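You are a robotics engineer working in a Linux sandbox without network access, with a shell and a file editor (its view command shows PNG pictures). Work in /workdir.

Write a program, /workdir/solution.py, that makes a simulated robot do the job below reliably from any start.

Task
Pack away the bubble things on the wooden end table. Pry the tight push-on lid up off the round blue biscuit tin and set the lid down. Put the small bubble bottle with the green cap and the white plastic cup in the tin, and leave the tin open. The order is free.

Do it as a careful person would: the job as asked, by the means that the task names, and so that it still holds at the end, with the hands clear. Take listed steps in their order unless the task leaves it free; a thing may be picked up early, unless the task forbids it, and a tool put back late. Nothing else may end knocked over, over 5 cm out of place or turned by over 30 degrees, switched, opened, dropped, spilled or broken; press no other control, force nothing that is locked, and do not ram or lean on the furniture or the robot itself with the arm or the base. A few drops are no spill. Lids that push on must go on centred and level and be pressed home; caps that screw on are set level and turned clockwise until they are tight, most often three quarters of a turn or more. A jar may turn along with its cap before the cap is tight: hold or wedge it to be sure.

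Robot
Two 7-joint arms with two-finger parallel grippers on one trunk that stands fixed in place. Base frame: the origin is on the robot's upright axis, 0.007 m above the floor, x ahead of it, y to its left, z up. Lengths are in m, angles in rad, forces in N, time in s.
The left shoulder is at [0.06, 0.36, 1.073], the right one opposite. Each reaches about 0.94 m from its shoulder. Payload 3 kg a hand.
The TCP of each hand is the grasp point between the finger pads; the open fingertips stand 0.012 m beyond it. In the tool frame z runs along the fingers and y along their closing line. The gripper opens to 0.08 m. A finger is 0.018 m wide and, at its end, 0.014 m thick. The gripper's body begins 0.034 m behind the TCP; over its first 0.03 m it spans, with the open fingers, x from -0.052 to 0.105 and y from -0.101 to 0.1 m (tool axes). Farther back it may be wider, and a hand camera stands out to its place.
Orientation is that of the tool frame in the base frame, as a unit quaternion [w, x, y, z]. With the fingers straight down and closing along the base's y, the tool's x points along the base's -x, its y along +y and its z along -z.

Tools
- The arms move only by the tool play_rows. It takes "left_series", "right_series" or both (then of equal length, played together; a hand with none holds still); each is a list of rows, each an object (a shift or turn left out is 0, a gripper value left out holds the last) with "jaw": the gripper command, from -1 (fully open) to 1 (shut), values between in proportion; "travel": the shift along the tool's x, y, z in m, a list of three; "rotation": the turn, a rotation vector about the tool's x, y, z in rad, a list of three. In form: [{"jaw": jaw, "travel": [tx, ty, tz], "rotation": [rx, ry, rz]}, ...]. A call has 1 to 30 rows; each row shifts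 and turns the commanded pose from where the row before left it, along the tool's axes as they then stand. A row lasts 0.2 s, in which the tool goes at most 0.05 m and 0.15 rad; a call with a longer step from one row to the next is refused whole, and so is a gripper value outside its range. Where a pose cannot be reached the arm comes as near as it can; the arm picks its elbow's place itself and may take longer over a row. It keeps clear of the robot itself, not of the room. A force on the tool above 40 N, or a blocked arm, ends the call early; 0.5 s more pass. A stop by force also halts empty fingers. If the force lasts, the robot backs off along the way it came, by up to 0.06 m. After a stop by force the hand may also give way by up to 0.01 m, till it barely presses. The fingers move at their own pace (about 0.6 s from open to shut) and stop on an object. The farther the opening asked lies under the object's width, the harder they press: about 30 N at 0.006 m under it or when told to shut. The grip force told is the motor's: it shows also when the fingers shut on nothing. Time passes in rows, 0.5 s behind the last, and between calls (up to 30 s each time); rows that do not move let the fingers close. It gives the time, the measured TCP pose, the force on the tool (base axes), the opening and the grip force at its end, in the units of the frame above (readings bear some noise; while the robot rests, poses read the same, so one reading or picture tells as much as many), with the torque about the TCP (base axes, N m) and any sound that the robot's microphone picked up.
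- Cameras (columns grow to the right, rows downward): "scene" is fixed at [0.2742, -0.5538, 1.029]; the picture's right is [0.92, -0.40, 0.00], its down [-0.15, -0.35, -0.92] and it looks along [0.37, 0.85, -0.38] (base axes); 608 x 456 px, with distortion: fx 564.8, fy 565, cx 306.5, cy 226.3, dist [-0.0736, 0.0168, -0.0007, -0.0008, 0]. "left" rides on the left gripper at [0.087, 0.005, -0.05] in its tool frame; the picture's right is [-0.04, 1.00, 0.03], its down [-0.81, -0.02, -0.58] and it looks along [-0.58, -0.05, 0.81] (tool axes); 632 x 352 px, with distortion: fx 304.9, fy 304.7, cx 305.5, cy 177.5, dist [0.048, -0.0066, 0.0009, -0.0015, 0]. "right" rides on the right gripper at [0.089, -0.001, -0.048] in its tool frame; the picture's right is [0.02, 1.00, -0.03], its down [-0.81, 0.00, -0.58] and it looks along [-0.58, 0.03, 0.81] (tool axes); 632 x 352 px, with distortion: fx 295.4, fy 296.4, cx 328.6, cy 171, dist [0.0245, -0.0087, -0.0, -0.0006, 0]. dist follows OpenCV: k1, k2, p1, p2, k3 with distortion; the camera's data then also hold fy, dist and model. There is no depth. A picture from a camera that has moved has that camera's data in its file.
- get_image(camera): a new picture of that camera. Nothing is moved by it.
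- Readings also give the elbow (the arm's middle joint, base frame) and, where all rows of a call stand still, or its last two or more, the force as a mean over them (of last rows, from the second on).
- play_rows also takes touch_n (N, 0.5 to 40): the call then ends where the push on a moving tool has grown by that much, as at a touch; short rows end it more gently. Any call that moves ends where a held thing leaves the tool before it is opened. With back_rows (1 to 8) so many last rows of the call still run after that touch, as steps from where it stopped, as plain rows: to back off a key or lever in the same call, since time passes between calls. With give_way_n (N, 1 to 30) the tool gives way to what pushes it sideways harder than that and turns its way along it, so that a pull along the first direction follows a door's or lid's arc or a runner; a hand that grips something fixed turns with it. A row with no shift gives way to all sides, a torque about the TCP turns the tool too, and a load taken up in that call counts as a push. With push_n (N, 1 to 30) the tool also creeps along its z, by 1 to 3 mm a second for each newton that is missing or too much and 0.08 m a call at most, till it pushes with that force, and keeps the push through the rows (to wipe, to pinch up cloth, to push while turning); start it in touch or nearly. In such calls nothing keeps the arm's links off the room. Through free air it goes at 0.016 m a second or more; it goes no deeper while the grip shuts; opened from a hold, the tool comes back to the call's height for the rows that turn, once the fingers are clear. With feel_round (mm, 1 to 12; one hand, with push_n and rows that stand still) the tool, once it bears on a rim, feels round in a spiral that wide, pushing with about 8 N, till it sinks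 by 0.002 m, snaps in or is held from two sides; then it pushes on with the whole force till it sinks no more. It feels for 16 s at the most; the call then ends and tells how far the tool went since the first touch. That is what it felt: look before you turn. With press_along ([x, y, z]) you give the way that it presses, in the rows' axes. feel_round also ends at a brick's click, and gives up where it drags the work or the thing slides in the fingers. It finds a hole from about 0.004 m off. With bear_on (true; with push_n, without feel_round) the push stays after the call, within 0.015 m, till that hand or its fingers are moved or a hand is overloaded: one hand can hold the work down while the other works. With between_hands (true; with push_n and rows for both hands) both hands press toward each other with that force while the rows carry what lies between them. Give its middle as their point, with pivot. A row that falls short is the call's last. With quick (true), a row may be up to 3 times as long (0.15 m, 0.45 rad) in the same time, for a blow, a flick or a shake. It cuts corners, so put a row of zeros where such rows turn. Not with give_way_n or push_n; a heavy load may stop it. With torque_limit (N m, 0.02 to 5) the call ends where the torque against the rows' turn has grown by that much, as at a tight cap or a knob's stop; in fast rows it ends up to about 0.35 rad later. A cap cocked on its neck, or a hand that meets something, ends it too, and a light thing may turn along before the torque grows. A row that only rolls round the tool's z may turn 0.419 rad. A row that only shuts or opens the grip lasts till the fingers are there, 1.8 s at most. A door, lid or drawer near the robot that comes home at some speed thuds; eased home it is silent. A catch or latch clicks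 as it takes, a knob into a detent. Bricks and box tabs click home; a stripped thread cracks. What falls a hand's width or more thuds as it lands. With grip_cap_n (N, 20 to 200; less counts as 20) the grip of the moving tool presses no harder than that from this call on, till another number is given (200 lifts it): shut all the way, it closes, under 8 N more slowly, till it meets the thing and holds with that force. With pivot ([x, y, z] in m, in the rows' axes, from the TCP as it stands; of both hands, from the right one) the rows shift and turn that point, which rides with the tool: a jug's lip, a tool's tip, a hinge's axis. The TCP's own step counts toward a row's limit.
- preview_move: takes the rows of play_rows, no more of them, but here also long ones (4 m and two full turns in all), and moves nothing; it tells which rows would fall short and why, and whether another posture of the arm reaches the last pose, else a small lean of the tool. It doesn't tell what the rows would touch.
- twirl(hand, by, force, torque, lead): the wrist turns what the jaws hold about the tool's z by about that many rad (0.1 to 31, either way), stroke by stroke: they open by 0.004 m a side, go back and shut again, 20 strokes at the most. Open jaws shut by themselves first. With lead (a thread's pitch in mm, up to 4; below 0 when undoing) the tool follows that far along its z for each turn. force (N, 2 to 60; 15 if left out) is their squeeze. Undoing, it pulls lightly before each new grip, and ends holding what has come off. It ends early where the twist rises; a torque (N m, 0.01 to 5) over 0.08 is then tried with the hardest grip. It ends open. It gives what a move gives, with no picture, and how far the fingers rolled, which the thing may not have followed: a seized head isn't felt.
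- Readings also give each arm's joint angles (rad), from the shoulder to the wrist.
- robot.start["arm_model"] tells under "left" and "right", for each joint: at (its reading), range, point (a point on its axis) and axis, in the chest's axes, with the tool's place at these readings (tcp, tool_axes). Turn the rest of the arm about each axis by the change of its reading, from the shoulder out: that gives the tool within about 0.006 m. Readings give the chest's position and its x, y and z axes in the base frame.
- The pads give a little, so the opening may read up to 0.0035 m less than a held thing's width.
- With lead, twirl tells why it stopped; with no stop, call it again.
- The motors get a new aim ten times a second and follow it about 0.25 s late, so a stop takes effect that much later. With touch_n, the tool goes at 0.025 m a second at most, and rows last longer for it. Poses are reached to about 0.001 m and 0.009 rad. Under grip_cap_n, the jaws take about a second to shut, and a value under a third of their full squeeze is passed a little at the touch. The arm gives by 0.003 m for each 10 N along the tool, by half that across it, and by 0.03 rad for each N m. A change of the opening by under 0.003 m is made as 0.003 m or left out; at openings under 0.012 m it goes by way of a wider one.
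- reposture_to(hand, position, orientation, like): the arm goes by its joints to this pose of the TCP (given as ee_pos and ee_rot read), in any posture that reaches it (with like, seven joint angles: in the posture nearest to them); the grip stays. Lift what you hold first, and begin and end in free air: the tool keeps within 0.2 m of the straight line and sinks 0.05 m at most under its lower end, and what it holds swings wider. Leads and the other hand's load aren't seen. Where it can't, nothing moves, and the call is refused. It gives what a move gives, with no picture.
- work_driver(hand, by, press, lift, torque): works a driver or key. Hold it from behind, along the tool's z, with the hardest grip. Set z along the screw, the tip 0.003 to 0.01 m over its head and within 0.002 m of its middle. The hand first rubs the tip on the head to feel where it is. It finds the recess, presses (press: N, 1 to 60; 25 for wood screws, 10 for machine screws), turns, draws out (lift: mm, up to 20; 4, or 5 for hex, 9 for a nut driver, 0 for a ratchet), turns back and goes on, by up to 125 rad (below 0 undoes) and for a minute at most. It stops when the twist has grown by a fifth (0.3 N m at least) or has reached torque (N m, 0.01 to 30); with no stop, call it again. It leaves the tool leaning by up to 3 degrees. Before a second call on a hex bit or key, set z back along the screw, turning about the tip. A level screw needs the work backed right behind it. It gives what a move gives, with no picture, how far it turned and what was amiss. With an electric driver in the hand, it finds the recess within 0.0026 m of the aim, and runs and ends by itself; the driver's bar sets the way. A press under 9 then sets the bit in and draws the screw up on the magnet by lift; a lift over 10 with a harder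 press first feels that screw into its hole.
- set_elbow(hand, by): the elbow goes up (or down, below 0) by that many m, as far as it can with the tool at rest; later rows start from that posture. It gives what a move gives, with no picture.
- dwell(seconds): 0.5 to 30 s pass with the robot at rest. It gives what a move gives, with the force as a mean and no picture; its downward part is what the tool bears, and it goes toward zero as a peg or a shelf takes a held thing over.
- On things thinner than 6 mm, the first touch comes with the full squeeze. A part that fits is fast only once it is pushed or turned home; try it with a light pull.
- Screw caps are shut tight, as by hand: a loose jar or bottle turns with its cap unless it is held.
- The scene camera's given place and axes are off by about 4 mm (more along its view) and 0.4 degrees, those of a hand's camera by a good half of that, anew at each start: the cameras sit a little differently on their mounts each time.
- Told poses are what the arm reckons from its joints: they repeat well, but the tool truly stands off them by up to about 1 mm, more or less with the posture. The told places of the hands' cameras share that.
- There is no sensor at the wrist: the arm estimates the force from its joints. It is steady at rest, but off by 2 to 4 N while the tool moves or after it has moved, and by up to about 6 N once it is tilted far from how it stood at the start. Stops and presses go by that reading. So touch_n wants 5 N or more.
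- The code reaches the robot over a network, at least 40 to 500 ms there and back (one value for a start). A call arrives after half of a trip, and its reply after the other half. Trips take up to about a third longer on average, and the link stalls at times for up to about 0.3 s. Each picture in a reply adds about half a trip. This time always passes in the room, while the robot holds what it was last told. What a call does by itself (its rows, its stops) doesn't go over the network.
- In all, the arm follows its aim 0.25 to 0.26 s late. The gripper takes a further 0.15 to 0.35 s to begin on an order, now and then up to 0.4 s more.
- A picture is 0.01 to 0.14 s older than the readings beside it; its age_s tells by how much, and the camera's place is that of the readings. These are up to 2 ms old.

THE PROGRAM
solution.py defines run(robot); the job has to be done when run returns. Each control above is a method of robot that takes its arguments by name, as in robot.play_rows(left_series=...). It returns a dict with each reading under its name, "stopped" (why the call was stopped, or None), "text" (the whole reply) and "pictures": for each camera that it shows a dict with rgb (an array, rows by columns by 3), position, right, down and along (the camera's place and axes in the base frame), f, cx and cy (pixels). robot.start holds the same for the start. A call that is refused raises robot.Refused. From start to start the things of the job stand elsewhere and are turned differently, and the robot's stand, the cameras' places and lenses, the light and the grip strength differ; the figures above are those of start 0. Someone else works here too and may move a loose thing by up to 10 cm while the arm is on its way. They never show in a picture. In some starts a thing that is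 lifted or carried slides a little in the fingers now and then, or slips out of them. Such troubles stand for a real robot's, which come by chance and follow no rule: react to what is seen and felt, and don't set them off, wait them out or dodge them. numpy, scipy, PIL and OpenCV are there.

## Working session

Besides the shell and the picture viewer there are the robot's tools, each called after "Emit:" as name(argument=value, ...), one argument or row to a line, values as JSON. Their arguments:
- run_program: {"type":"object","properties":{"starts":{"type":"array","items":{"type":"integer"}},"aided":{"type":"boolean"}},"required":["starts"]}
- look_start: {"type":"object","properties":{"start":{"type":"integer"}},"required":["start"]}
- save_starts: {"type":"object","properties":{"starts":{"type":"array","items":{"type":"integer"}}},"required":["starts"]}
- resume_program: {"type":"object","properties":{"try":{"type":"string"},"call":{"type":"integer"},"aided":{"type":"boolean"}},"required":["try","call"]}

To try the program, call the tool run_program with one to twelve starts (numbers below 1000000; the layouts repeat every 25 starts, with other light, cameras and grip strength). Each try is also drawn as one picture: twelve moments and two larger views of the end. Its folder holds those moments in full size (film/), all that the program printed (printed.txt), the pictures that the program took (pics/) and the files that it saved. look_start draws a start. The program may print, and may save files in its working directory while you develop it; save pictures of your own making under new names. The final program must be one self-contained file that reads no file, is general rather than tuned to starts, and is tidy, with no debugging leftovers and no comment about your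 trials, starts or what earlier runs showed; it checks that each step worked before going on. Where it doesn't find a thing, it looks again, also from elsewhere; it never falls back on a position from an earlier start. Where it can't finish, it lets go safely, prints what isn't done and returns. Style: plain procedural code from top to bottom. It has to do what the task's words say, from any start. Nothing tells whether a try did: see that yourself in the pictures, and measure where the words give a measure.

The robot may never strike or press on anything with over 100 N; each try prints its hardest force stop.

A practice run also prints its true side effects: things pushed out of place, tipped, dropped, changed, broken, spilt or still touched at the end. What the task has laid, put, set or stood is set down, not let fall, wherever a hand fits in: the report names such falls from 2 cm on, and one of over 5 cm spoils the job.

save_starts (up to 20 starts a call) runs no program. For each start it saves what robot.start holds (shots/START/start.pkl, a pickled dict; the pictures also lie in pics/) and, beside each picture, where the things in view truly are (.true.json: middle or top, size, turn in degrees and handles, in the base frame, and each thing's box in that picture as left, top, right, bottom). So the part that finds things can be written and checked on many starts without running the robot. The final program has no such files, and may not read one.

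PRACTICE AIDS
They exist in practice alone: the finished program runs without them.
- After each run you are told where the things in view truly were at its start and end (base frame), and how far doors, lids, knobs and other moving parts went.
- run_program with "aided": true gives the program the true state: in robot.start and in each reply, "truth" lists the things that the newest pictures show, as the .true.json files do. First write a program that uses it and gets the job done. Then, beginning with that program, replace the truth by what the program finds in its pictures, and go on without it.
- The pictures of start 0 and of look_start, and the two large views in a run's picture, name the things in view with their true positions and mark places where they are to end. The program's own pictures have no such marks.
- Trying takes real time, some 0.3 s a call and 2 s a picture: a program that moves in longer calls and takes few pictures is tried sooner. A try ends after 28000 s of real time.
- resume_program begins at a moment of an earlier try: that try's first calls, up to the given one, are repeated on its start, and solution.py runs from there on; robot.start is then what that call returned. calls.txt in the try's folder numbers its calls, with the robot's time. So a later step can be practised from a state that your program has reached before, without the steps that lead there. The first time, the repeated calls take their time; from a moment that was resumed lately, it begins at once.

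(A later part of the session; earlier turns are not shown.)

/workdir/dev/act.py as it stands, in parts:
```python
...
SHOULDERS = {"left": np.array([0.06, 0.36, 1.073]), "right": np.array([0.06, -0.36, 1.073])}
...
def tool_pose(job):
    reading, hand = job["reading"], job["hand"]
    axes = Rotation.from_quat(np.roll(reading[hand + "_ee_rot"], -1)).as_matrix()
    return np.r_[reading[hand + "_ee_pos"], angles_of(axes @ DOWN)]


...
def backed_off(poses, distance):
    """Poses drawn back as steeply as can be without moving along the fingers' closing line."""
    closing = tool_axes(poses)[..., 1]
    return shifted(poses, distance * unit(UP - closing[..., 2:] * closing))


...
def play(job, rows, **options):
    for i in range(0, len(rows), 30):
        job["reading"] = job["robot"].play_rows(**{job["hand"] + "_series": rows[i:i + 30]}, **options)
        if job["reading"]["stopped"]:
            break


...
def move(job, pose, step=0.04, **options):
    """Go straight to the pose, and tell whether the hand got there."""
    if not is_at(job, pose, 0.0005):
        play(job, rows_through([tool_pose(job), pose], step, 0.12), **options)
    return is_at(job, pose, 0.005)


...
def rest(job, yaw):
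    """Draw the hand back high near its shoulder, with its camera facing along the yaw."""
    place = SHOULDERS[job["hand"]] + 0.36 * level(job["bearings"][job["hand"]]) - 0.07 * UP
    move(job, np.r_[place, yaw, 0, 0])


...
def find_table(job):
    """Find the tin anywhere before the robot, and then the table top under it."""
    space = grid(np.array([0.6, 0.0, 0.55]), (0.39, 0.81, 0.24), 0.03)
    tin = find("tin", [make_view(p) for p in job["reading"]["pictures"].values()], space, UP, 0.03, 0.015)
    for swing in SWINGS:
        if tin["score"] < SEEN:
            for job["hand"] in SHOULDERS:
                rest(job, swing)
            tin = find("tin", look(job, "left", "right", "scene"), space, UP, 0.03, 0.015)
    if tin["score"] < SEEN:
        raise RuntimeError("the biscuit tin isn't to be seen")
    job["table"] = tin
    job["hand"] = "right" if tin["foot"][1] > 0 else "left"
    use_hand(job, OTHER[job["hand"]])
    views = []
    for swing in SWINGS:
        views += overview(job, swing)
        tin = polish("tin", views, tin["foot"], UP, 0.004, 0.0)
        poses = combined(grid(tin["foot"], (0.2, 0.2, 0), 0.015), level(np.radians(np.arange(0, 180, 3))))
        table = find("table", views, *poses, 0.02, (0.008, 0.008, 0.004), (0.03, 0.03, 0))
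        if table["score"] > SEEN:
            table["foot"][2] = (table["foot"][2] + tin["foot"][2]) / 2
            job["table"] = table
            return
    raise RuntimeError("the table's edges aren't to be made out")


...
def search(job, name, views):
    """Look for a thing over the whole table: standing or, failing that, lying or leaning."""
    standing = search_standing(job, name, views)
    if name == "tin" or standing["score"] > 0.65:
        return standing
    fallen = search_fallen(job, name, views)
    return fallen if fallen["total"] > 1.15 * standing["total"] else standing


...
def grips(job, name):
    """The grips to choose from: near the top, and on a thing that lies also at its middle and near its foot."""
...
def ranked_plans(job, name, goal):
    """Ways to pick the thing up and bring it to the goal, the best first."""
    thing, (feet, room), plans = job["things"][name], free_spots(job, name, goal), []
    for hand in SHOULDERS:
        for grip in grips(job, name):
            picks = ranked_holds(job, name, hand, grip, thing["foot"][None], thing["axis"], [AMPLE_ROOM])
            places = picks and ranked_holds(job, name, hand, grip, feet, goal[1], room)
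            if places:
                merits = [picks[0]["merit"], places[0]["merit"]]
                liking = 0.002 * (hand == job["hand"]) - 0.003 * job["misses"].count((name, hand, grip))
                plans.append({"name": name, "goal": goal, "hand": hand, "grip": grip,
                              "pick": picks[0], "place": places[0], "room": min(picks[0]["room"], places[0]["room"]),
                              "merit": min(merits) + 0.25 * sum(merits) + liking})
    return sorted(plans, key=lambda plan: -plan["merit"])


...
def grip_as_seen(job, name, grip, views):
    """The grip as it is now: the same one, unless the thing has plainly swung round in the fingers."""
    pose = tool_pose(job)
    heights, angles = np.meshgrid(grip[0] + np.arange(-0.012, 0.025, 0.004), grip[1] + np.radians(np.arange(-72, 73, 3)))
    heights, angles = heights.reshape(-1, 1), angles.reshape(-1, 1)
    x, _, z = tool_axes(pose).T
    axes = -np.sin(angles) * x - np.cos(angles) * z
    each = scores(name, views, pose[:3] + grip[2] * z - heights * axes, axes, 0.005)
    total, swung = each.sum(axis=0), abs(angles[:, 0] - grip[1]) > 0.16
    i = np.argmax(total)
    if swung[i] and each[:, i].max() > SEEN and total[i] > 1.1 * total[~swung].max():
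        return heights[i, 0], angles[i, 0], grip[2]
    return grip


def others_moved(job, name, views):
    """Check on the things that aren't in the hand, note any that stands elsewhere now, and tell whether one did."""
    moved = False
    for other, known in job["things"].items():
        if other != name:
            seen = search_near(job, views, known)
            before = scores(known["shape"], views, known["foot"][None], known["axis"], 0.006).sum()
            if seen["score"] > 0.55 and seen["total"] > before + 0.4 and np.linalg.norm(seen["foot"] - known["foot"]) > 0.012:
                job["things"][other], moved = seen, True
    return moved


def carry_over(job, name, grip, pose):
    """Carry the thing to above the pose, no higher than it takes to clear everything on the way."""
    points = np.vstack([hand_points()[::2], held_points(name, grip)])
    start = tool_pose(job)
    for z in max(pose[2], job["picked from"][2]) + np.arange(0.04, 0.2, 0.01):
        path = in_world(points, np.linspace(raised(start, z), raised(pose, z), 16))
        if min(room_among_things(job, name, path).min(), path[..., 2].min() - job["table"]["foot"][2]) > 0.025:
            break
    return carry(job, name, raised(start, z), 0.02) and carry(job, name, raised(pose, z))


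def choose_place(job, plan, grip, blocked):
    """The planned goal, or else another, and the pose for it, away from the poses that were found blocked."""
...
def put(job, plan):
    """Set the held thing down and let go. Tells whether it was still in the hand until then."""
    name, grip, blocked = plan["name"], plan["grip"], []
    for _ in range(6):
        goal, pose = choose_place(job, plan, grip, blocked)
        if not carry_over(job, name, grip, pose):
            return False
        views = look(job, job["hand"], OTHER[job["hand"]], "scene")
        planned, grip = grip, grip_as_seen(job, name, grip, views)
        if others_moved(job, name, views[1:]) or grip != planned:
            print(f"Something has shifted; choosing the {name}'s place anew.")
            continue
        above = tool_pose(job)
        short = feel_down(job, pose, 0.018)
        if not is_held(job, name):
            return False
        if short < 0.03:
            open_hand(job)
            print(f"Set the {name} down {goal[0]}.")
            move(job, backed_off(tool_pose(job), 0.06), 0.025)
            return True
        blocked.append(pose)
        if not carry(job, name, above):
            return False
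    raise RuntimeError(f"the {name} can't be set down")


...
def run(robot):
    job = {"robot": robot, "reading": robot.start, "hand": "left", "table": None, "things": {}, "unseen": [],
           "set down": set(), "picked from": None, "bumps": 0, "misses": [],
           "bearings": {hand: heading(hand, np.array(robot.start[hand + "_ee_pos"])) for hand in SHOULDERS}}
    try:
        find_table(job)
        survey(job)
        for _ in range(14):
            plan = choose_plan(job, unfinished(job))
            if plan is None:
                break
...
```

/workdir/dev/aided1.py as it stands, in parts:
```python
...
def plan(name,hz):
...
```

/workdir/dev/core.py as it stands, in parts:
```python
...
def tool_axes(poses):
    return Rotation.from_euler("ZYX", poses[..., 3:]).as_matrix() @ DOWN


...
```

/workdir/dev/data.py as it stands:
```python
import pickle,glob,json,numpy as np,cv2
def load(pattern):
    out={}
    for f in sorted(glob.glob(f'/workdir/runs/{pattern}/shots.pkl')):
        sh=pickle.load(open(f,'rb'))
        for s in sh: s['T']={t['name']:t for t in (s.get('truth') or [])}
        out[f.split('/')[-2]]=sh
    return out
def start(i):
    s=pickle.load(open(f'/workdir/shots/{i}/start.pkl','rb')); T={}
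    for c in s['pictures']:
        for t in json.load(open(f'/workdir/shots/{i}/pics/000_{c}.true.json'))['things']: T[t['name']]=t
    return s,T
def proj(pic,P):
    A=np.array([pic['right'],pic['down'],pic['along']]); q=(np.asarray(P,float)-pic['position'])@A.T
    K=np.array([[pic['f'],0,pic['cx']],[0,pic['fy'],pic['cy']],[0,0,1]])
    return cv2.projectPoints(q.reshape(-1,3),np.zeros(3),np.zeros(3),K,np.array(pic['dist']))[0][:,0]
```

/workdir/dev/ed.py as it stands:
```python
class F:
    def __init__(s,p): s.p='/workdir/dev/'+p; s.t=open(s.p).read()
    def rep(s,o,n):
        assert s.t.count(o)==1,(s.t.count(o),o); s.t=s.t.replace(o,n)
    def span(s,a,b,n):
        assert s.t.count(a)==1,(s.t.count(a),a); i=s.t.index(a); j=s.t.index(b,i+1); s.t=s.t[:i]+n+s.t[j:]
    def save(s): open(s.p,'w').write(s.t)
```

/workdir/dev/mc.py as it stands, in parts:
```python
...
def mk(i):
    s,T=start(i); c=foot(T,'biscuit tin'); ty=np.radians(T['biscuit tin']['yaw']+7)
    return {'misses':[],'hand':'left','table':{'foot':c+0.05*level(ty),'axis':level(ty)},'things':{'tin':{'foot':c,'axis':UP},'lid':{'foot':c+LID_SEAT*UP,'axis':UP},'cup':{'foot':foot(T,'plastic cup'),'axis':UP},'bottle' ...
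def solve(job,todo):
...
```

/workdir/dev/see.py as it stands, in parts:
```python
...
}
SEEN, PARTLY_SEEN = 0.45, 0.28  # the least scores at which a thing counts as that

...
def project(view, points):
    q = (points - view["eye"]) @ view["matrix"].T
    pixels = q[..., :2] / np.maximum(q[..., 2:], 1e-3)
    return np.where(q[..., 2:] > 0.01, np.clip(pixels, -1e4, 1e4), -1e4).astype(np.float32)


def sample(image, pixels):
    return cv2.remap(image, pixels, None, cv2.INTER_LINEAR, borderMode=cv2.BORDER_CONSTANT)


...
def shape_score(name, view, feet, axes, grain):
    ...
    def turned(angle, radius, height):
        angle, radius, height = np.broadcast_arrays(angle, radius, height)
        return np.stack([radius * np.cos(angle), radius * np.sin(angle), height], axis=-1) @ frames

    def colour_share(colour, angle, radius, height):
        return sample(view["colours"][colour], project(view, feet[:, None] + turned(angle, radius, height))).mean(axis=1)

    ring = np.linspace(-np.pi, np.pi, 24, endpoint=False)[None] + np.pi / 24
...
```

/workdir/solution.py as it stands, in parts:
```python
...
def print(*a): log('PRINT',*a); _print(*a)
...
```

```bash
cd /workdir && cp dev/see.py dev/see_v3.py && cp dev/act.py dev/act_v3.py && python3 - <<'E'
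import sys; sys.path.insert(0,'dev')
from ed import F
s=F('see.py')
s.rep('SEEN, PARTLY_SEEN = 0.45, 0.28  # the least scores at which a thing counts as that',
      'PARTLY_SEEN, SEEN, WELL_SEEN, BEYOND_DOUBT = 0.28, 0.45, 0.53, 0.65  # the least scores that count as that')
s.rep('''        return sample(view["colours"][colour], project(view, feet[:, None] + turned(angle, radius, height))).mean(axis=1)
''','''        pixels = project(view, feet[:, None] + turned(angle, radius, height))
        return sample(view["colours"][colour], pixels).mean(axis=1)
''')
s.save()
a=F('act.py')
a.rep('standing["score"] > 0.65','standing["score"] > BEYOND_DOUBT')
a.rep('return fallen if fallen["total"] > 1.15 * standing["total"] else standing',
      'return fallen if fallen["score"] > WELL_SEEN and fallen["total"] > 1.15 * standing["total"] else standing')
a.rep('''            if seen["score"] > 0.55 and seen["total"] > before + 0.4 and np.linalg.norm(seen["foot"] - known["foot"]) > 0.012:
''','''            shift = np.linalg.norm(seen["foot"] - known["foot"])
            if seen["score"] > WELL_SEEN and seen["total"] > before + 0.4 and shift > 0.012:
''')
a.rep('''            for job["hand"] in SHOULDERS:
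                rest(job, swing)
''','''            for hand in SHOULDERS:
                job["hand"] = hand
                rest(job, swing)
''')
a.rep('''    heights, angles = np.meshgrid(grip[0] + np.arange(-0.012, 0.025, 0.004), grip[1] + np.radians(np.arange(-72, 73, 3)))
    heights, angles = heights.reshape(-1, 1), angles.reshape(-1, 1)
''','''    slides, swings = np.meshgrid(np.arange(-0.012, 0.025, 0.004), np.radians(np.arange(-72, 73, 3)))
    heights, angles = grip[0] + slides.reshape(-1, 1), grip[1] + swings.reshape(-1, 1)
''')
a.rep('''        for grip in grips(job, name):
            picks =''','''        for grip in grips(job, name):
            if (name, hand, grip[:2], goal[0]) in job["dead ends"]:
                continue
            picks =''')
a.rep('''        goal, pose = choose_place(job, plan, grip, blocked)
''','''        goal, pose = choose_place(job, plan, grip, blocked)
        if goal[0] != plan["goal"][0]:
            job["dead ends"].add((name, plan["hand"], plan["grip"][:2], plan["goal"][0]))
''')
a.rep('"bumps": 0, "misses": [],','"bumps": 0, "misses": [], "dead ends": set(),')
a.rep('np.arange(0.04, 0.2, 0.01)','np.arange(0.04, 0.2, 0.005)')
a.rep('job["table"]["foot"][2]) > 0.025:','job["table"]["foot"][2]) > 0.02:')
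a.save()
E
sed -i "s/{'misses':\[\],/{'misses':[],'dead ends':set(),/" dev/mc.py
cat dev/see.py dev/act.py > solution.py; python3 -m pyflakes solution.py; awk 'length>120{print FILENAME": "FNR": "length}' solution.py; wc solution.py
```

```text
  899  5449 44005 solution.py
python3.13: No module named pyflakes
```

Emit:
run_program(
  starts=[1000,1001,1002,1003,1004,1005,1006,1007,1008,1009,1010,1011],
)

```text
start 1000: the program ran to its end; ended at 115 s after 89 calls; force stops 0; side effects: none; picture: runs/016_start1000/film.png
truly, at the start (base frame, m): biscuit tin middle [0.641, 0.211, 0.565], turned -40.0 degrees; bubble bottle middle [0.579, 0.061, 0.591], turned -77.0 degrees; plastic cup middle [0.65, -0.053, 0.568], turned -81.0 degrees; lid middle [0.641, 0.211, 0.611], turned -40.0 degrees; bubble bottle cap middle [0.579, 0.061, 0.651], turned -77.0 degrees
truly, at the end (base frame, m): biscuit tin middle [0.641, 0.211, 0.565], turned -40.0 degrees; bubble bottle middle [0.595, 0.227, 0.595], turned -57.0 degrees; plastic cup middle [0.674, 0.197, 0.572], turned -1.0 degrees; bubble bottle cap middle [0.595, 0.227, 0.655], turned -57.0 degrees
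Set the lid down on the table.
Set the cup down in the tin.
Set the bottle down in the tin.
Done: the lid lies on the table, and the cup and the bottle stand in the open tin.

start 1001: the program ran to its end; ended at 125 s after 90 calls; force stops 0; side effects: none; picture: runs/016_start1001/film.png
truly, at the start (base frame, m): biscuit tin middle [0.618, 0.15, 0.581], turned -49.0 degrees; bubble bottle middle [0.69, -0.025, 0.607], turned -136.0 degrees; plastic cup middle [0.636, -0.137, 0.584], turned -59.0 degrees; lid middle [0.618, 0.15, 0.627], turned -49.0 degrees; bubble bottle cap middle [0.69, -0.025, 0.667], turned -136.0 degrees
truly, at the end (base frame, m): biscuit tin middle [0.618, 0.149, 0.581], turned -49.0 degrees; bubble bottle middle [0.571, 0.162, 0.611], turned -125.0 degrees; plastic cup middle [0.652, 0.132, 0.588], turned -9.0 degrees; bubble bottle cap middle [0.571, 0.162, 0.671], turned -125.0 degrees; lid middle [0.417, 0.071, 0.556], turned -69.0 degrees
Set the lid down on the table.
Set the cup down in the tin.
Set the bottle down in the tin.
Done: the lid lies on the table, and the cup and the bottle stand in the open tin.

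start 1002: the program ran to its end; ended at 144 s after 109 calls; force stops 0; side effects: none; picture: runs/016_start1002/film.png
truly, at the start (base frame, m): biscuit tin middle [0.604, 0.137, 0.575], turned -44.0 degrees; bubble bottle middle [0.554, -0.023, 0.6], turned 172.0 degrees; plastic cup middle [0.645, -0.119, 0.578], turned -94.0 degrees; lid middle [0.604, 0.137, 0.62], turned -44.0 degrees; bubble bottle cap middle [0.554, -0.023, 0.66], turned 172.0 degrees
truly, at the end (base frame, m): biscuit tin middle [0.604, 0.137, 0.575], turned -44.0 degrees; bubble bottle middle [0.56, 0.153, 0.604], turned -170.0 degrees; plastic cup middle [0.642, 0.121, 0.582], turned -22.0 degrees; bubble bottle cap middle [0.56, 0.153, 0.664], turned -170.0 degrees; lid middle [0.415, 0.044, 0.549], turned -114.0 degrees
Set the lid down on the table.
Set the cup down in the tin.
The bottle has slipped out of the fingers; looking for it.
Set the bottle down in the tin.
Done: the lid lies on the table, and the cup and the bottle stand in the open tin.

start 1003: the program ran to its end; ended at 123 s after 89 calls; force stops 0; side effects: none; picture: runs/016_start1003/film.png
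truly, at the start (base frame, m): biscuit tin middle [0.575, 0.191, 0.569], turned -41.0 degrees; bubble bottle middle [0.784, 0.047, 0.595], turned 103.0 degrees; plastic cup middle [0.634, -0.075, 0.572], turned -145.0 degrees; bubble bottle cap middle [0.784, 0.047, 0.655], turned 103.0 degrees; lid middle [0.575, 0.191, 0.615], turned -41.0 degrees
truly, at the end (base frame, m): biscuit tin middle [0.576, 0.192, 0.569], turned -41.0 degrees; bubble bottle middle [0.528, 0.208, 0.599], turned 104.0 degrees; plastic cup middle [0.612, 0.179, 0.576], turned -124.0 degrees; bubble bottle cap middle [0.528, 0.208, 0.659], turned 104.0 degrees
truly, parts that move: recliner sofa door side release lever turns from 0 (shut) to 35 (open) degrees: -0 at the start, -0 to -0 on the way, -0 at the end
Set the lid down on the table.
Set the cup down in the tin.
Set the bottle down in the tin.
Done: the lid lies on the table, and the cup and the bottle stand in the open tin.

start 1004: the program ran to its end; ended at 124 s after 89 calls; force stops 0; side effects: none; picture: runs/016_start1004/film.png
truly, at the start (base frame, m): biscuit tin middle [0.615, 0.166, 0.565], turned -47.0 degrees; bubble bottle middle [0.66, 0.006, 0.591], turned -106.0 degrees; plastic cup middle [0.585, -0.028, 0.568], turned 50.0 degrees; bubble bottle cap middle [0.66, 0.006, 0.651], turned -106.0 degrees; lid middle [0.615, 0.166, 0.611], turned -47.0 degrees
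truly, at the end (base frame, m): biscuit tin middle [0.615, 0.166, 0.565], turned -46.0 degrees; bubble bottle middle [0.659, 0.148, 0.595], turned -96.0 degrees; plastic cup middle [0.579, 0.177, 0.572], turned 39.0 degrees; bubble bottle cap middle [0.659, 0.148, 0.655], turned -96.0 degrees; lid middle [0.43, 0.071, 0.54], turned -67.0 degrees
Set the lid down on the table.
Set the cup down in the tin.
Set the bottle down in the tin.
Done: the lid lies on the table, and the cup and the bottle stand in the open tin.

start 1005: the program ran to its end; ended at 132 s after 100 calls; force stops 0; side effects: none; picture: runs/016_start1005/film.png
truly, at the start (base frame, m): biscuit tin middle [0.619, 0.095, 0.582], turned -45.0 degrees; bubble bottle middle [0.666, -0.078, 0.608], turned 72.0 degrees; plastic cup middle [0.677, -0.231, 0.585], turned -161.0 degrees; lid middle [0.619, 0.095, 0.628], turned -45.0 degrees; bubble bottle cap middle [0.666, -0.078, 0.668], turned 72.0 degrees
truly, at the end (base frame, m): biscuit tin middle [0.62, 0.097, 0.582], turned -45.0 degrees; bubble bottle middle [0.631, 0.061, 0.612], turned 82.0 degrees; plastic cup middle [0.588, 0.133, 0.589], turned 157.0 degrees; bubble bottle cap middle [0.631, 0.061, 0.672], turned 82.0 degrees
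Set the lid down on the table.
Set the bottle down in the tin.
The cup isn't where it was seen; looking again.
Set the cup down in the tin.
Done: the lid lies on the table, and the cup and the bottle stand in the open tin.

start 1006: the program ran to its end; ended at 151 s after 87 calls; force stops 0; side effects: none; picture: runs/016_start1006/film.png
truly, at the start (base frame, m): biscuit tin middle [0.569, 0.172, 0.572], turned -42.0 degrees; bubble bottle middle [0.789, 0.064, 0.598], turned -165.0 degrees; plastic cup middle [0.5, -0.072, 0.575], turned 80.0 degrees; bubble bottle cap middle [0.789, 0.064, 0.658], turned -165.0 degrees; lid middle [0.569, 0.172, 0.618], turned -42.0 degrees
truly, at the end (base frame, m): biscuit tin middle [0.569, 0.171, 0.572], turned -42.0 degrees; bubble bottle middle [0.525, 0.191, 0.602], turned -165.0 degrees; plastic cup middle [0.605, 0.159, 0.579], turned 160.0 degrees; bubble bottle cap middle [0.525, 0.191, 0.662], turned -165.0 degrees
truly, parts that move: recliner sofa door side release lever turns from 0 (shut) to 35 (open) degrees: -0 at the start, -0 to -0 on the way, -0 at the end
Set the lid down on the table.
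Set the cup down in the tin.
Set the bottle down in the tin.
Done: the lid lies on the table, and the cup and the bottle stand in the open tin.

start 1007: the program ran to its end; ended at 125 s after 92 calls; force stops 0; side effects: none; picture: runs/016_start1007/film.png
truly, at the start (base frame, m): biscuit tin middle [0.636, 0.202, 0.568], turned -39.0 degrees; bubble bottle middle [0.803, 0.285, 0.594], turned -102.0 degrees; plastic cup middle [0.729, -0.097, 0.571], turned -160.0 degrees; lid middle [0.636, 0.202, 0.614], turned -39.0 degrees; bubble bottle cap middle [0.803, 0.285, 0.654], turned -102.0 degrees
truly, at the end (base frame, m): biscuit tin middle [0.637, 0.204, 0.568], turned -39.0 degrees; bubble bottle middle [0.675, 0.233, 0.598], turned -102.0 degrees; plastic cup middle [0.61, 0.18, 0.575], turned -90.0 degrees; bubble bottle cap middle [0.675, 0.233, 0.658], turned -102.0 degrees; lid middle [0.454, 0.1, 0.543], turned -39.0 degrees
truly, parts that move: recliner sofa door side release lever turns from 0 (shut) to 35 (open) degrees: -0 at the start, -0 to -0 on the way, -0 at the end
Set the lid down on the table.
Set the cup down in the tin.
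Set the bottle down in the tin.
Done: the lid lies on the table, and the cup and the bottle stand in the open tin.

start 1008: the program ran to its end; ended at 143 s after 107 calls; force stops 0; side effects: bubble bottle/cap was dropped, not set down; picture: runs/016_start1008/film.png
truly, at the start (base frame, m): biscuit tin middle [0.58, 0.114, 0.572], turned -45.0 degrees; bubble bottle middle [0.698, 0.017, 0.597], turned 161.0 degrees; plastic cup middle [0.701, -0.118, 0.575], turned 31.0 degrees; lid middle [0.58, 0.114, 0.617], turned -45.0 degrees; bubble bottle cap middle [0.698, 0.017, 0.657], turned 161.0 degrees
truly, at the end (base frame, m): biscuit tin middle [0.58, 0.116, 0.572], turned -45.0 degrees; bubble bottle middle [0.583, -0.149, 0.557], turned 179.0 degrees; plastic cup middle [0.547, 0.09, 0.579], turned 40.0 degrees
truly, parts that move: recliner sofa door side release lever turns from 0 (shut) to 35 (open) degrees: -0 at the start, -0 to -0 on the way, -0 at the end
Set the lid down on the table.
The cup isn't where it was seen; looking again.
Set the cup down in the tin.
Set the bottle down in the tin.
Not done: the bottle hasn't been set down in the tin.

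start 1009: the program ran to its end; ended at 182 s after 108 calls; force stops 0; side effects: none; picture: runs/016_start1009/film.png
truly, at the start (base frame, m): biscuit tin middle [0.535, -0.349, 0.566], turned -90.0 degrees; bubble bottle middle [0.7, -0.509, 0.592], turned -100.0 degrees; plastic cup middle [0.578, -0.506, 0.569], turned -138.0 degrees; lid middle [0.535, -0.349, 0.612], turned -90.0 degrees; bubble bottle cap middle [0.7, -0.509, 0.652], turned -100.0 degrees
truly, at the end (base frame, m): biscuit tin middle [0.534, -0.349, 0.566], turned -90.0 degrees; bubble bottle middle [0.581, -0.367, 0.596], turned -90.0 degrees; plastic cup middle [0.493, -0.348, 0.573], turned -107.0 degrees; bubble bottle cap middle [0.581, -0.367, 0.656], turned -90.0 degrees; lid middle [0.419, -0.541, 0.54], turned -119.0 degrees
truly, parts that move: recliner sofa door side release lever turns from 0 (shut) to 35 (open) degrees: -0 at the start, -0 to -0 on the way, -0 at the end
Set the lid down on the table.
Set the cup down in the tin.
The bottle has slipped out of the fingers; looking for it.
Set the bottle down in the tin.
Done: the lid lies on the table, and the cup and the bottle stand in the open tin.

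start 1010: the program ran to its end; ended at 157 s after 102 calls; force stops 0; side effects: none; picture: runs/016_start1010/film.png
truly, at the start (base frame, m): biscuit tin middle [0.635, 0.137, 0.566], turned -50.0 degrees; bubble bottle middle [0.719, -0.007, 0.592], turned 86.0 degrees; plastic cup middle [0.669, -0.154, 0.569], turned 29.0 degrees; lid middle [0.635, 0.137, 0.612], turned -50.0 degrees; bubble bottle cap middle [0.719, -0.007, 0.652], turned 86.0 degrees
truly, at the end (base frame, m): biscuit tin middle [0.636, 0.139, 0.566], turned -50.0 degrees; bubble bottle middle [0.682, 0.154, 0.596], turned 96.0 degrees; plastic cup middle [0.605, 0.11, 0.573], turned 20.0 degrees; bubble bottle cap middle [0.682, 0.154, 0.656], turned 96.0 degrees; lid middle [0.435, 0.069, 0.541], turned -60.0 degrees
Set the lid down on the table.
The cup isn't where it was seen; looking again.
Set the cup down in the tin.
Set the bottle down in the tin.
Done: the lid lies on the table, and the cup and the bottle stand in the open tin.

start 1011: the program ran to its end; ended at 144 s after 90 calls; force stops 0; side effects: none; picture: runs/016_start1011/film.png
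truly, at the start (base frame, m): biscuit tin middle [0.657, 0.139, 0.575], turned -46.0 degrees; bubble bottle middle [0.778, 0.021, 0.6], turned 29.0 degrees; plastic cup middle [0.668, -0.115, 0.577], turned -164.0 degrees; lid middle [0.657, 0.139, 0.62], turned -46.0 degrees; bubble bottle cap middle [0.778, 0.021, 0.66], turned 29.0 degrees
truly, at the end (base frame, m): biscuit tin middle [0.657, 0.14, 0.575], turned -46.0 degrees; bubble bottle middle [0.614, 0.12, 0.604], turned 40.0 degrees; plastic cup middle [0.698, 0.126, 0.581], turned -144.0 degrees; bubble bottle cap middle [0.614, 0.12, 0.664], turned 40.0 degrees; lid middle [0.465, 0.056, 0.549], turned -46.0 degrees
Set the lid down on the table.
Set the cup down in the tin.
Set the bottle down in the tin.
Done: the lid lies on the table, and the cup and the bottle stand in the open tin.
```

View /workdir/runs/016_start1008/film.png

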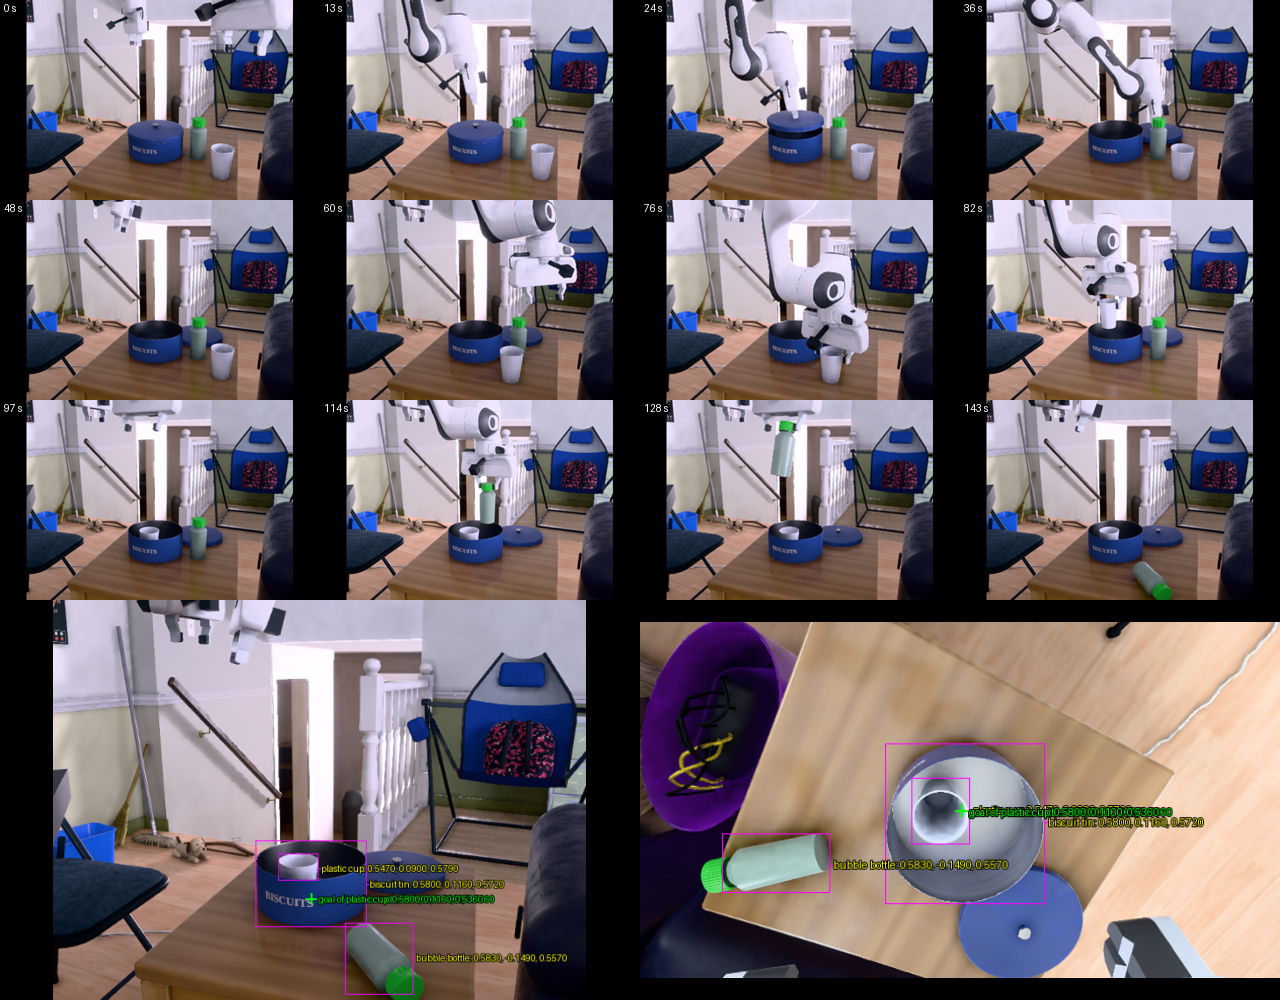

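```bash
cd /workdir/runs/016_start1008; ls . pics film; cut -c1-260 calls.txt | tail -32
```

```text
.:
calls.txt
film
film.png
pics
printed.txt
solution.py

film:
00_0s.png
01_13s.png
02_24s.png
03_36s.png
04_48s.png
05_60s.png
06_76s.png
07_82s.png
08_97s.png
09_114s.png
10_128s.png
11_143s.png

pics:
000_left.json
000_left.png
000_right.json
000_right.png
000_scene.json
000_scene.png
003_left.json
003_left.png
004_right.json
004_right.png
005_scene.json
005_scene.png
008_left.json
008_left.png
009_right.json
009_right.png
010_scene.json
010_scene.png
014_left.json
014_left.png
017_left.json
017_left.png
025_right.json
025_right.png
026_scene.json
026_scene.png
030_left.json
030_left.png
031_right.json
031_right.png
032_scene.json
032_scene.png
044_left.json
044_left.png
045_right.json
045_right.png
046_scene.json
046_scene.png
052_right.json
052_right.png
057_right.json
057_right.png
058_left.json
058_left.png
059_scene.json
059_scene.png
064_right.json
064_right.png
066_right.json
066_right.png
069_right.json
069_right.png
075_right.json
075_right.png
076_left.json
076_left.png
077_scene.json
077_scene.png
087_right.json
087_right.png
088_left.json
088_left.png
089_scene.json
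089_scene.png
094_right.json
094_right.png
096_right.json
096_right.png
098_right.json
098_right.png
104_right.json
104_right.png
105_left.json
105_left.png
106_scene.json
106_scene.png
116_right.json
116_right.png
117_left.json
117_left.png
118_scene.json
118_scene.png
121_right.json
121_right.png
125_right.json
125_right.png
76 97.0 s get_image
77 99.7 s preview_move
78 102.0 s play_rows
79 102.9 s play_rows
80 103.0 s get_image
81 104.0 s play_rows
82 104.0 s get_image
83 108.2 s play_rows
84 108.3 s get_image
85 110.5 s play_rows
86 110.6 s preview_move
87 112.6 s play_rows
88 114.2 s play_rows
89 114.2 s get_image
90 114.3 s get_image
91 114.5 s get_image
92 121.2 s play_rows
93 122.5 s dwell
94 123.9 s play_rows
95 125.1 s play_rows
96 126.1 s play_rows
97 128.0 s play_rows
98 128.8 s play_rows
99 128.9 s get_image
100 129.0 s get_image
101 129.1 s get_image
102 133.9 s play_rows
103 134.7 s play_rows
104 134.8 s get_image
105 141.9 s play_rows
106 142.6 s play_rows
107 142.7 s get_image
```

```bash
cd /workdir/runs/016_start1008; python3 - <<'E'
from PIL import Image
fs=['pics/104_right.png','pics/116_right.png','pics/121_right.png','pics/117_left.png','film/10_128s.png','pics/118_scene.png']
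im=Image.new('RGB',(1264,352*2+456))
for i,f in enumerate(fs): im.paste(Image.open(f).convert('RGB'),(632*(i%2),352*(i//2)))
im.save('/workdir/dev/z.png')
E
cat pics/116_right.json; echo; cat printed.txt; sed -n 55,76p calls.txt
```

```text
{"position": [0.4398, -0.0589, 1.0306], "right": [-0.5589, 0.8242, 0.0914], "down": [0.8067, 0.515, 0.2899], "along": [0.1919, 0.2358, -0.9527], "f": 362.1, "cx": 321.9, "cy": 165.4, "fy": 363.7, "dist": [0.0817, -0.0219, 0.0004, -0.0007, 0], "model": "radial", "age_s": 0.034}
Set the lid down on the table.
The cup isn't where it was seen; looking again.
Set the cup down in the tin.
Set the bottle down in the tin.
Not done: the bottle hasn't been set down in the tin.
55 70.8 s get_image
56 71.7 s play_rows
57 71.8 s get_image
58 76.0 s play_rows
59 76.1 s get_image
60 77.8 s play_rows
61 77.9 s preview_move
62 79.7 s play_rows
63 81.9 s play_rows
64 82.0 s get_image
65 82.1 s get_image
66 82.2 s get_image
67 89.1 s play_rows
68 90.5 s dwell
69 91.7 s play_rows
70 92.8 s play_rows
71 94.0 s play_rows
72 95.8 s play_rows
73 96.5 s play_rows
74 96.6 s get_image
75 96.8 s get_image
76 97.0 s get_image
```

View /workdir/dev/z.png

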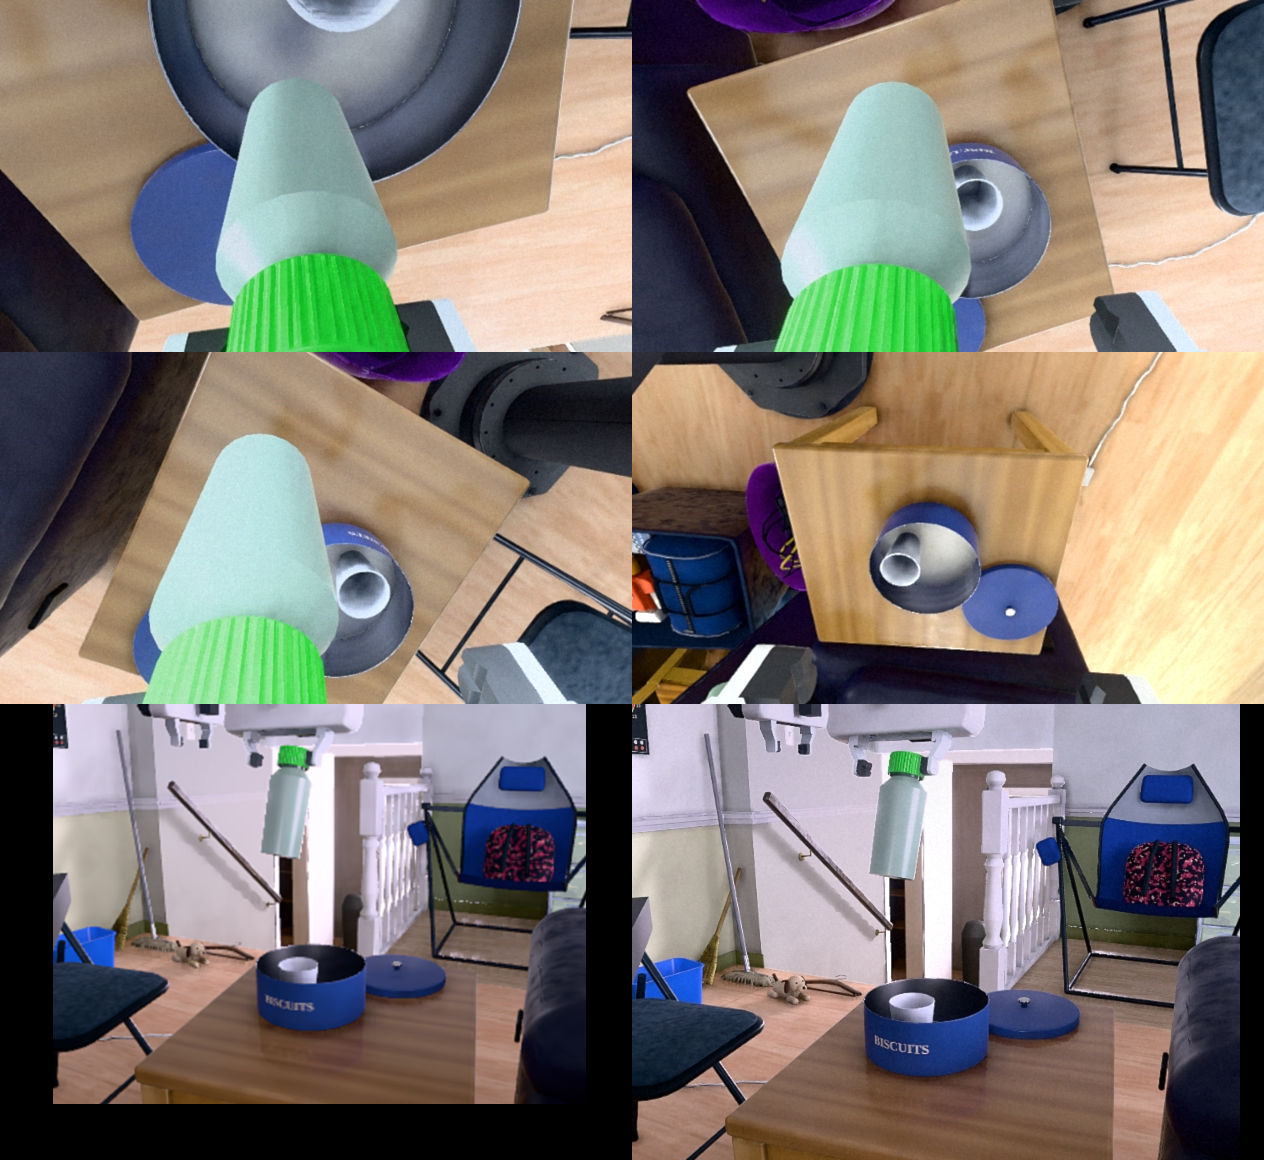

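```bash
cd /workdir && cp solution.py dev/final_v1.py && cat dev/see.py dev/act.py > dev/core.py && cat > dev/x_stick.py <<'E'

def run(robot):
    np.set_printoptions(precision=4,suppress=True,linewidth=200)
    job={"robot":robot,"reading":robot.start,"hand":"right"}
    def st(tag):
        r=job['reading']; o=robot.get_image(camera='scene')
        t=[(np.array(t['centre']),t['tilt']) for t in o['truth'] if t['name'].startswith('bubble bottle')]
        print(tag,r['clock'],tool_pose(job),'w',r['right_width'],r['right_grip_force'],'F',r['right_contact_force'],r['right_wrist_torque'],r.get('stopped'),t,[l for l in r.get('text','').split('\n') if 'heard' in l])
    st('start')
    play(job,[{"jaw":-1}]); st('open'); robot.get_image(camera='right')
    for i in range(3):
        move(job,backed_off(tool_pose(job),0.006),0.025); st('up')
    robot.get_image(camera='right')
E
cat dev/core.py dev/x_stick.py > solution.py
```

```text
(no output)
```

Emit:
resume_program(
  try="016_start1008",
  call=93,
  aided=true,
)

```text
start 1008: the program ran to its end; ended at 127 s after 11 calls; force stops 0; side effects: bubble bottle/cap is still touched; bubble bottle does not stay where it was left; bubble bottle/cap does not stay where it was left; picture: runs/017_start1008/film.png
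truly, at the start (base frame, m): biscuit tin middle [0.58, 0.114, 0.572], turned -45.0 degrees; bubble bottle middle [0.698, 0.017, 0.597], turned 161.0 degrees; plastic cup middle [0.701, -0.118, 0.575], turned 31.0 degrees; lid middle [0.58, 0.114, 0.617], turned -45.0 degrees; bubble bottle cap middle [0.698, 0.017, 0.657], turned 161.0 degrees
truly, at the end (base frame, m): biscuit tin middle [0.58, 0.116, 0.572], turned -45.0 degrees; bubble bottle middle [0.637, 0.102, 0.619], turned 171.0 degrees; plastic cup middle [0.547, 0.09, 0.579], turned 40.0 degrees; bubble bottle cap middle [0.638, 0.101, 0.679], turned 171.0 degrees; lid middle [0.789, 0.171, 0.546], turned -55.0 degrees; end table middle [0.619, 0.083, 0.264], turned -38.0 degrees
truly, parts that move: recliner sofa door side release lever turns from 0 (shut) to 35 (open) degrees: -0 at the start, -0 to -0 on the way, -0 at the end
start 122.5 [ 0.6285  0.1181  0.6649  0.7004 -0.0005 -0.0044] w 0.0418 23.7 F [-0.1, 1.2, -2.5] [-0.16, 0.11, 0.15] None [(array([0.627, 0.116, 0.602]), 0), (array([0.627, 0.116, 0.662]), 0)] []
open 123.9 [ 0.6282  0.1178  0.6646  0.7004 -0.0005 -0.0044] w 0.08 0.0 F [0.3, 1.2, -0.5] [-0.06, 0.08, 0.08] None [(array([0.638, 0.102, 0.602]), 1), (array([0.639, 0.101, 0.662]), 1)] []
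up 124.9 [ 0.6278  0.1173  0.6697  0.7004  0.0007 -0.0019] w 0.08 0.1 F [1.3, 1.6, -2.4] [-0.19, 0.11, -0.1] None [(array([0.638, 0.102, 0.607]), 1), (array([0.638, 0.101, 0.667]), 1)] []
up 125.8 [ 0.6277  0.1175  0.6759  0.7004  0.0007 -0.0019] w 0.08 0.1 F [-0.4, 0.9, -3.3] [-0.06, 0.01, -0.15] None [(array([0.638, 0.102, 0.613]), 1), (array([0.638, 0.101, 0.673]), 1)] []
up 126.7 [ 0.6276  0.1172  0.6815  0.7004  0.0007 -0.0019] w 0.08 0.0 F [-0.1, -0.4, -3.0] [0.1, 0.22, -0.15] None [(array([0.637, 0.102, 0.619]), 1), (array([0.638, 0.101, 0.679]), 1)] []
```

```bash
cd /workdir && cat > dev/x_stick.py <<'E'

def run(robot):
    np.set_printoptions(precision=4,suppress=True,linewidth=200)
    job={"robot":robot,"reading":robot.start,"hand":"right"}
    def st(tag):
        r=job['reading']; o=robot.get_image(camera='scene')
        t=[(np.array(t['centre']),t['tilt'],t['yaw']) for t in o['truth'] if t['name'].startswith('bubble bottle c')]
        print(tag,r['clock'],tool_pose(job)[:4],'w',r['right_width'],'F',r['right_contact_force'],(r.get('stopped') or '')[:30],t,[l for l in r.get('text','').split('\n') if 'heard' in l])
    p=tool_pose(job)
    play(job,[{"jaw":-1}]); st('open')
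    play(job,[{"jaw":1}],grip_cap_n=20); st('shut')
    play(job,[{"jaw":-1}]); st('open')
    for i in range(1,5):
        move(job,backed_off(p,-0.002*i),0.002,touch_n=10); st('down')
    play(job,[{"jaw":-0.5}]); st('half')
    play(job,[{"jaw":-1}]); st('open')
    move(job,backed_off(p,0.006),0.004); st('up')
E
cat dev/core.py dev/x_stick.py > solution.py
```

```text
(no output)
```

Emit:
resume_program(
  try="016_start1008",
  call=93,
  aided=true,
)

```text
start 1008: the program ran to its end; ended at 137 s after 20 calls; force stops 0; side effects: bubble bottle/cap is still touched; picture: runs/018_start1008/film.png
truly, at the start (base frame, m): biscuit tin middle [0.58, 0.114, 0.572], turned -45.0 degrees; bubble bottle middle [0.698, 0.017, 0.597], turned 161.0 degrees; plastic cup middle [0.701, -0.118, 0.575], turned 31.0 degrees; lid middle [0.58, 0.114, 0.617], turned -45.0 degrees; bubble bottle cap middle [0.698, 0.017, 0.657], turned 161.0 degrees
truly, at the end (base frame, m): biscuit tin middle [0.58, 0.116, 0.572], turned -45.0 degrees; bubble bottle middle [0.639, 0.101, 0.607], turned 171.0 degrees; plastic cup middle [0.548, 0.09, 0.579], turned 40.0 degrees; bubble bottle cap middle [0.639, 0.101, 0.667], turned 171.0 degrees; lid middle [0.789, 0.171, 0.546], turned -55.0 degrees; end table middle [0.619, 0.083, 0.264], turned -38.0 degrees
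open 123.9 [0.6282 0.1178 0.6646 0.7004] w 0.08 F [-0.6, 1.4, 0.1]  [(array([0.639, 0.101, 0.662]), 1, 171.0)] []
shut 126.2 [0.6282 0.1176 0.6647 0.7004] w 0.042 F [0.1, 1.1, -0.3]  [(array([0.626, 0.115, 0.662]), 1, 171.0)] []
open 127.5 [0.6282 0.1177 0.6648 0.7005] w 0.08 F [-0.2, 1.4, -0.5]  [(array([0.639, 0.101, 0.662]), 2, 171.0)] []
down 128.4 [0.6288 0.1179 0.6644 0.7004] w 0.08 F [-0.9, 0.5, 2.3]  [(array([0.639, 0.101, 0.662]), 2, 171.0)] []
down 129.6 [0.6287 0.1185 0.6644 0.7004] w 0.08 F [-2.3, -0.6, 7.7]  [(array([0.639, 0.102, 0.662]), 2, 171.0)] []
down 131.3 [0.6293 0.1185 0.6644 0.6941] w 0.08 F [-1.5, -0.3, 3.4] stopped in row 3 (right hand): [(array([0.64 , 0.102, 0.662]), 1, 171.0)] []
down 132.9 [0.6286 0.1195 0.6649 0.7023] w 0.08 F [-0.7, 0.3, 0.5] stopped in row 4 (right hand): [(array([0.639, 0.103, 0.662]), 1, 171.0)] []
half 134.4 [0.6282 0.1186 0.6649 0.7023] w 0.06 F [-1.4, 0.3, 2.9]  [(array([0.632, 0.109, 0.662]), 1, 171.0)] []
open 135.9 [0.6281 0.1188 0.6651 0.7023] w 0.08 F [-0.6, 0.5, 3.3]  [(array([0.639, 0.102, 0.663]), 4, 171.0)] []
up 137.2 [0.6285 0.1172 0.6695 0.7023] w 0.08 F [-0.1, 0.5, -2.3]  [(array([0.639, 0.101, 0.667]), 1, 171.0)] []
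```

```bash
cd /workdir && cat > dev/x_head.py <<'E'

def run(robot):
    np.set_printoptions(precision=4,suppress=True,linewidth=200)
    job={"robot":robot,"reading":robot.start,"hand":"right"}
    def st(tag):
        r=job['reading']; o=robot.get_image(camera='scene'); P=tool_pose(job)
        t=[(np.round(1000*(np.array(t['centre'])-P[:3])@tool_axes(P)),t['centre'][2],t['tilt'],t['yaw']) for t in o['truth'] if t['name'].startswith('bubble bottle c')]
        print(tag,P[2:5],'w',r['right_width'],'F',r['right_contact_force'],(r.get('stopped') or '')[:18],*t[0],*[l for l in r.get('text','').split('\n') if 'heard' in l])
    p=tool_pose(job)
E
cat dev/x_head.py - > dev/x_stick.py <<'E'
    play(job,[{"jaw":-1}]); st('open')
    for i in range(1,8):
        move(job,backed_off(p,-0.002*i),0.002,touch_n=25); st('down')
    move(job,backed_off(p,0.006),0.004); st('up')
E
cat dev/core.py dev/x_stick.py > solution.py
```

```text
(no output)
```

Emit:
resume_program(
  try="016_start1008",
  call=93,
  aided=true,
)

```text
start 1008: the program ran to its end; ended at 136 s after 18 calls; force stops 1, the hardest at 43 N; side effects: bubble bottle/cap is still touched; picture: runs/019_start1008/film.png
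truly, at the start (base frame, m): biscuit tin middle [0.58, 0.114, 0.572], turned -45.0 degrees; bubble bottle middle [0.698, 0.017, 0.597], turned 161.0 degrees; plastic cup middle [0.701, -0.118, 0.575], turned 31.0 degrees; lid middle [0.58, 0.114, 0.617], turned -45.0 degrees; bubble bottle cap middle [0.698, 0.017, 0.657], turned 161.0 degrees
truly, at the end (base frame, m): biscuit tin middle [0.58, 0.116, 0.572], turned -45.0 degrees; bubble bottle middle [0.641, 0.103, 0.602], turned 171.0 degrees; plastic cup middle [0.548, 0.09, 0.579], turned 40.0 degrees; bubble bottle cap middle [0.64, 0.101, 0.662], turned 171.0 degrees; lid middle [0.789, 0.171, 0.546], turned -55.0 degrees; end table middle [0.619, 0.083, 0.264], turned -38.0 degrees
open [ 0.6646  0.7004 -0.0005] w 0.08 F [-0.6, 1.4, 0.1]  [  3. -20.   3.] 0.662 1 171.0
down [0.6644 0.7004 0.0027] w 0.08 F [-1.0, 1.3, 3.7]  [  3. -20.   3.] 0.662 1 171.0
down [ 0.6644  0.6979 -0.0017] w 0.08 F [-1.1, -0.8, 8.3]  [  3. -19.   3.] 0.662 1 171.0
down [ 0.664   0.696  -0.0027] w 0.08 F [-2.2, -1.0, 15.1]  [  3. -19.   2.] 0.662 1 171.0
down [ 0.6638  0.7023 -0.002 ] w 0.08 F [-3.3, -1.3, 28.7]  [  3. -20.   2.] 0.662 1 171.0
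down [0.6632 0.6978 0.0041] w 0.08 F [-1.1, 0.5, 1.7] stopped in row 5 ( [  3. -19.   2.] 0.662 0 171.0
down [ 0.6639  0.6979 -0.0039] w 0.08 F [0.0, 0.0, 17.9]  [  3. -20.   3.] 0.661 0 171.0
down [ 0.6634  0.7025 -0.0093] w 0.08 F [-1.9, 0.3, 37.3]  [  3. -19.   3.] 0.661 1 171.0
up [ 0.665   0.7067 -0.0117] w 0.08 F [4.1, 2.1, 25.1]  [  3. -20.   3.] 0.662 2 171.0
```

```bash
cd /workdir && cat dev/x_head.py - > dev/x_stick.py <<'E'
    play(job,[{"jaw":-1}]); st('open')
    q=backed_off(p,-0.003)
    for a in (0.15,0.3,0.5,0,-0.3,-0.5,0):
        move(job,q+[0,0,0,a,0,0],0.002,touch_n=15); st('yaw')
    move(job,backed_off(p,0.006),0.004); st('up')
    for a in (0.1,0.2,0.3,0,-0.15,-0.3,0):
        move(job,p+[0,0,0,0,a,0],0.002,touch_n=15); st('pitch')
    move(job,backed_off(p,0.006),0.004); st('up')
E
cat dev/core.py dev/x_stick.py > solution.py
```

```text
(no output)
```

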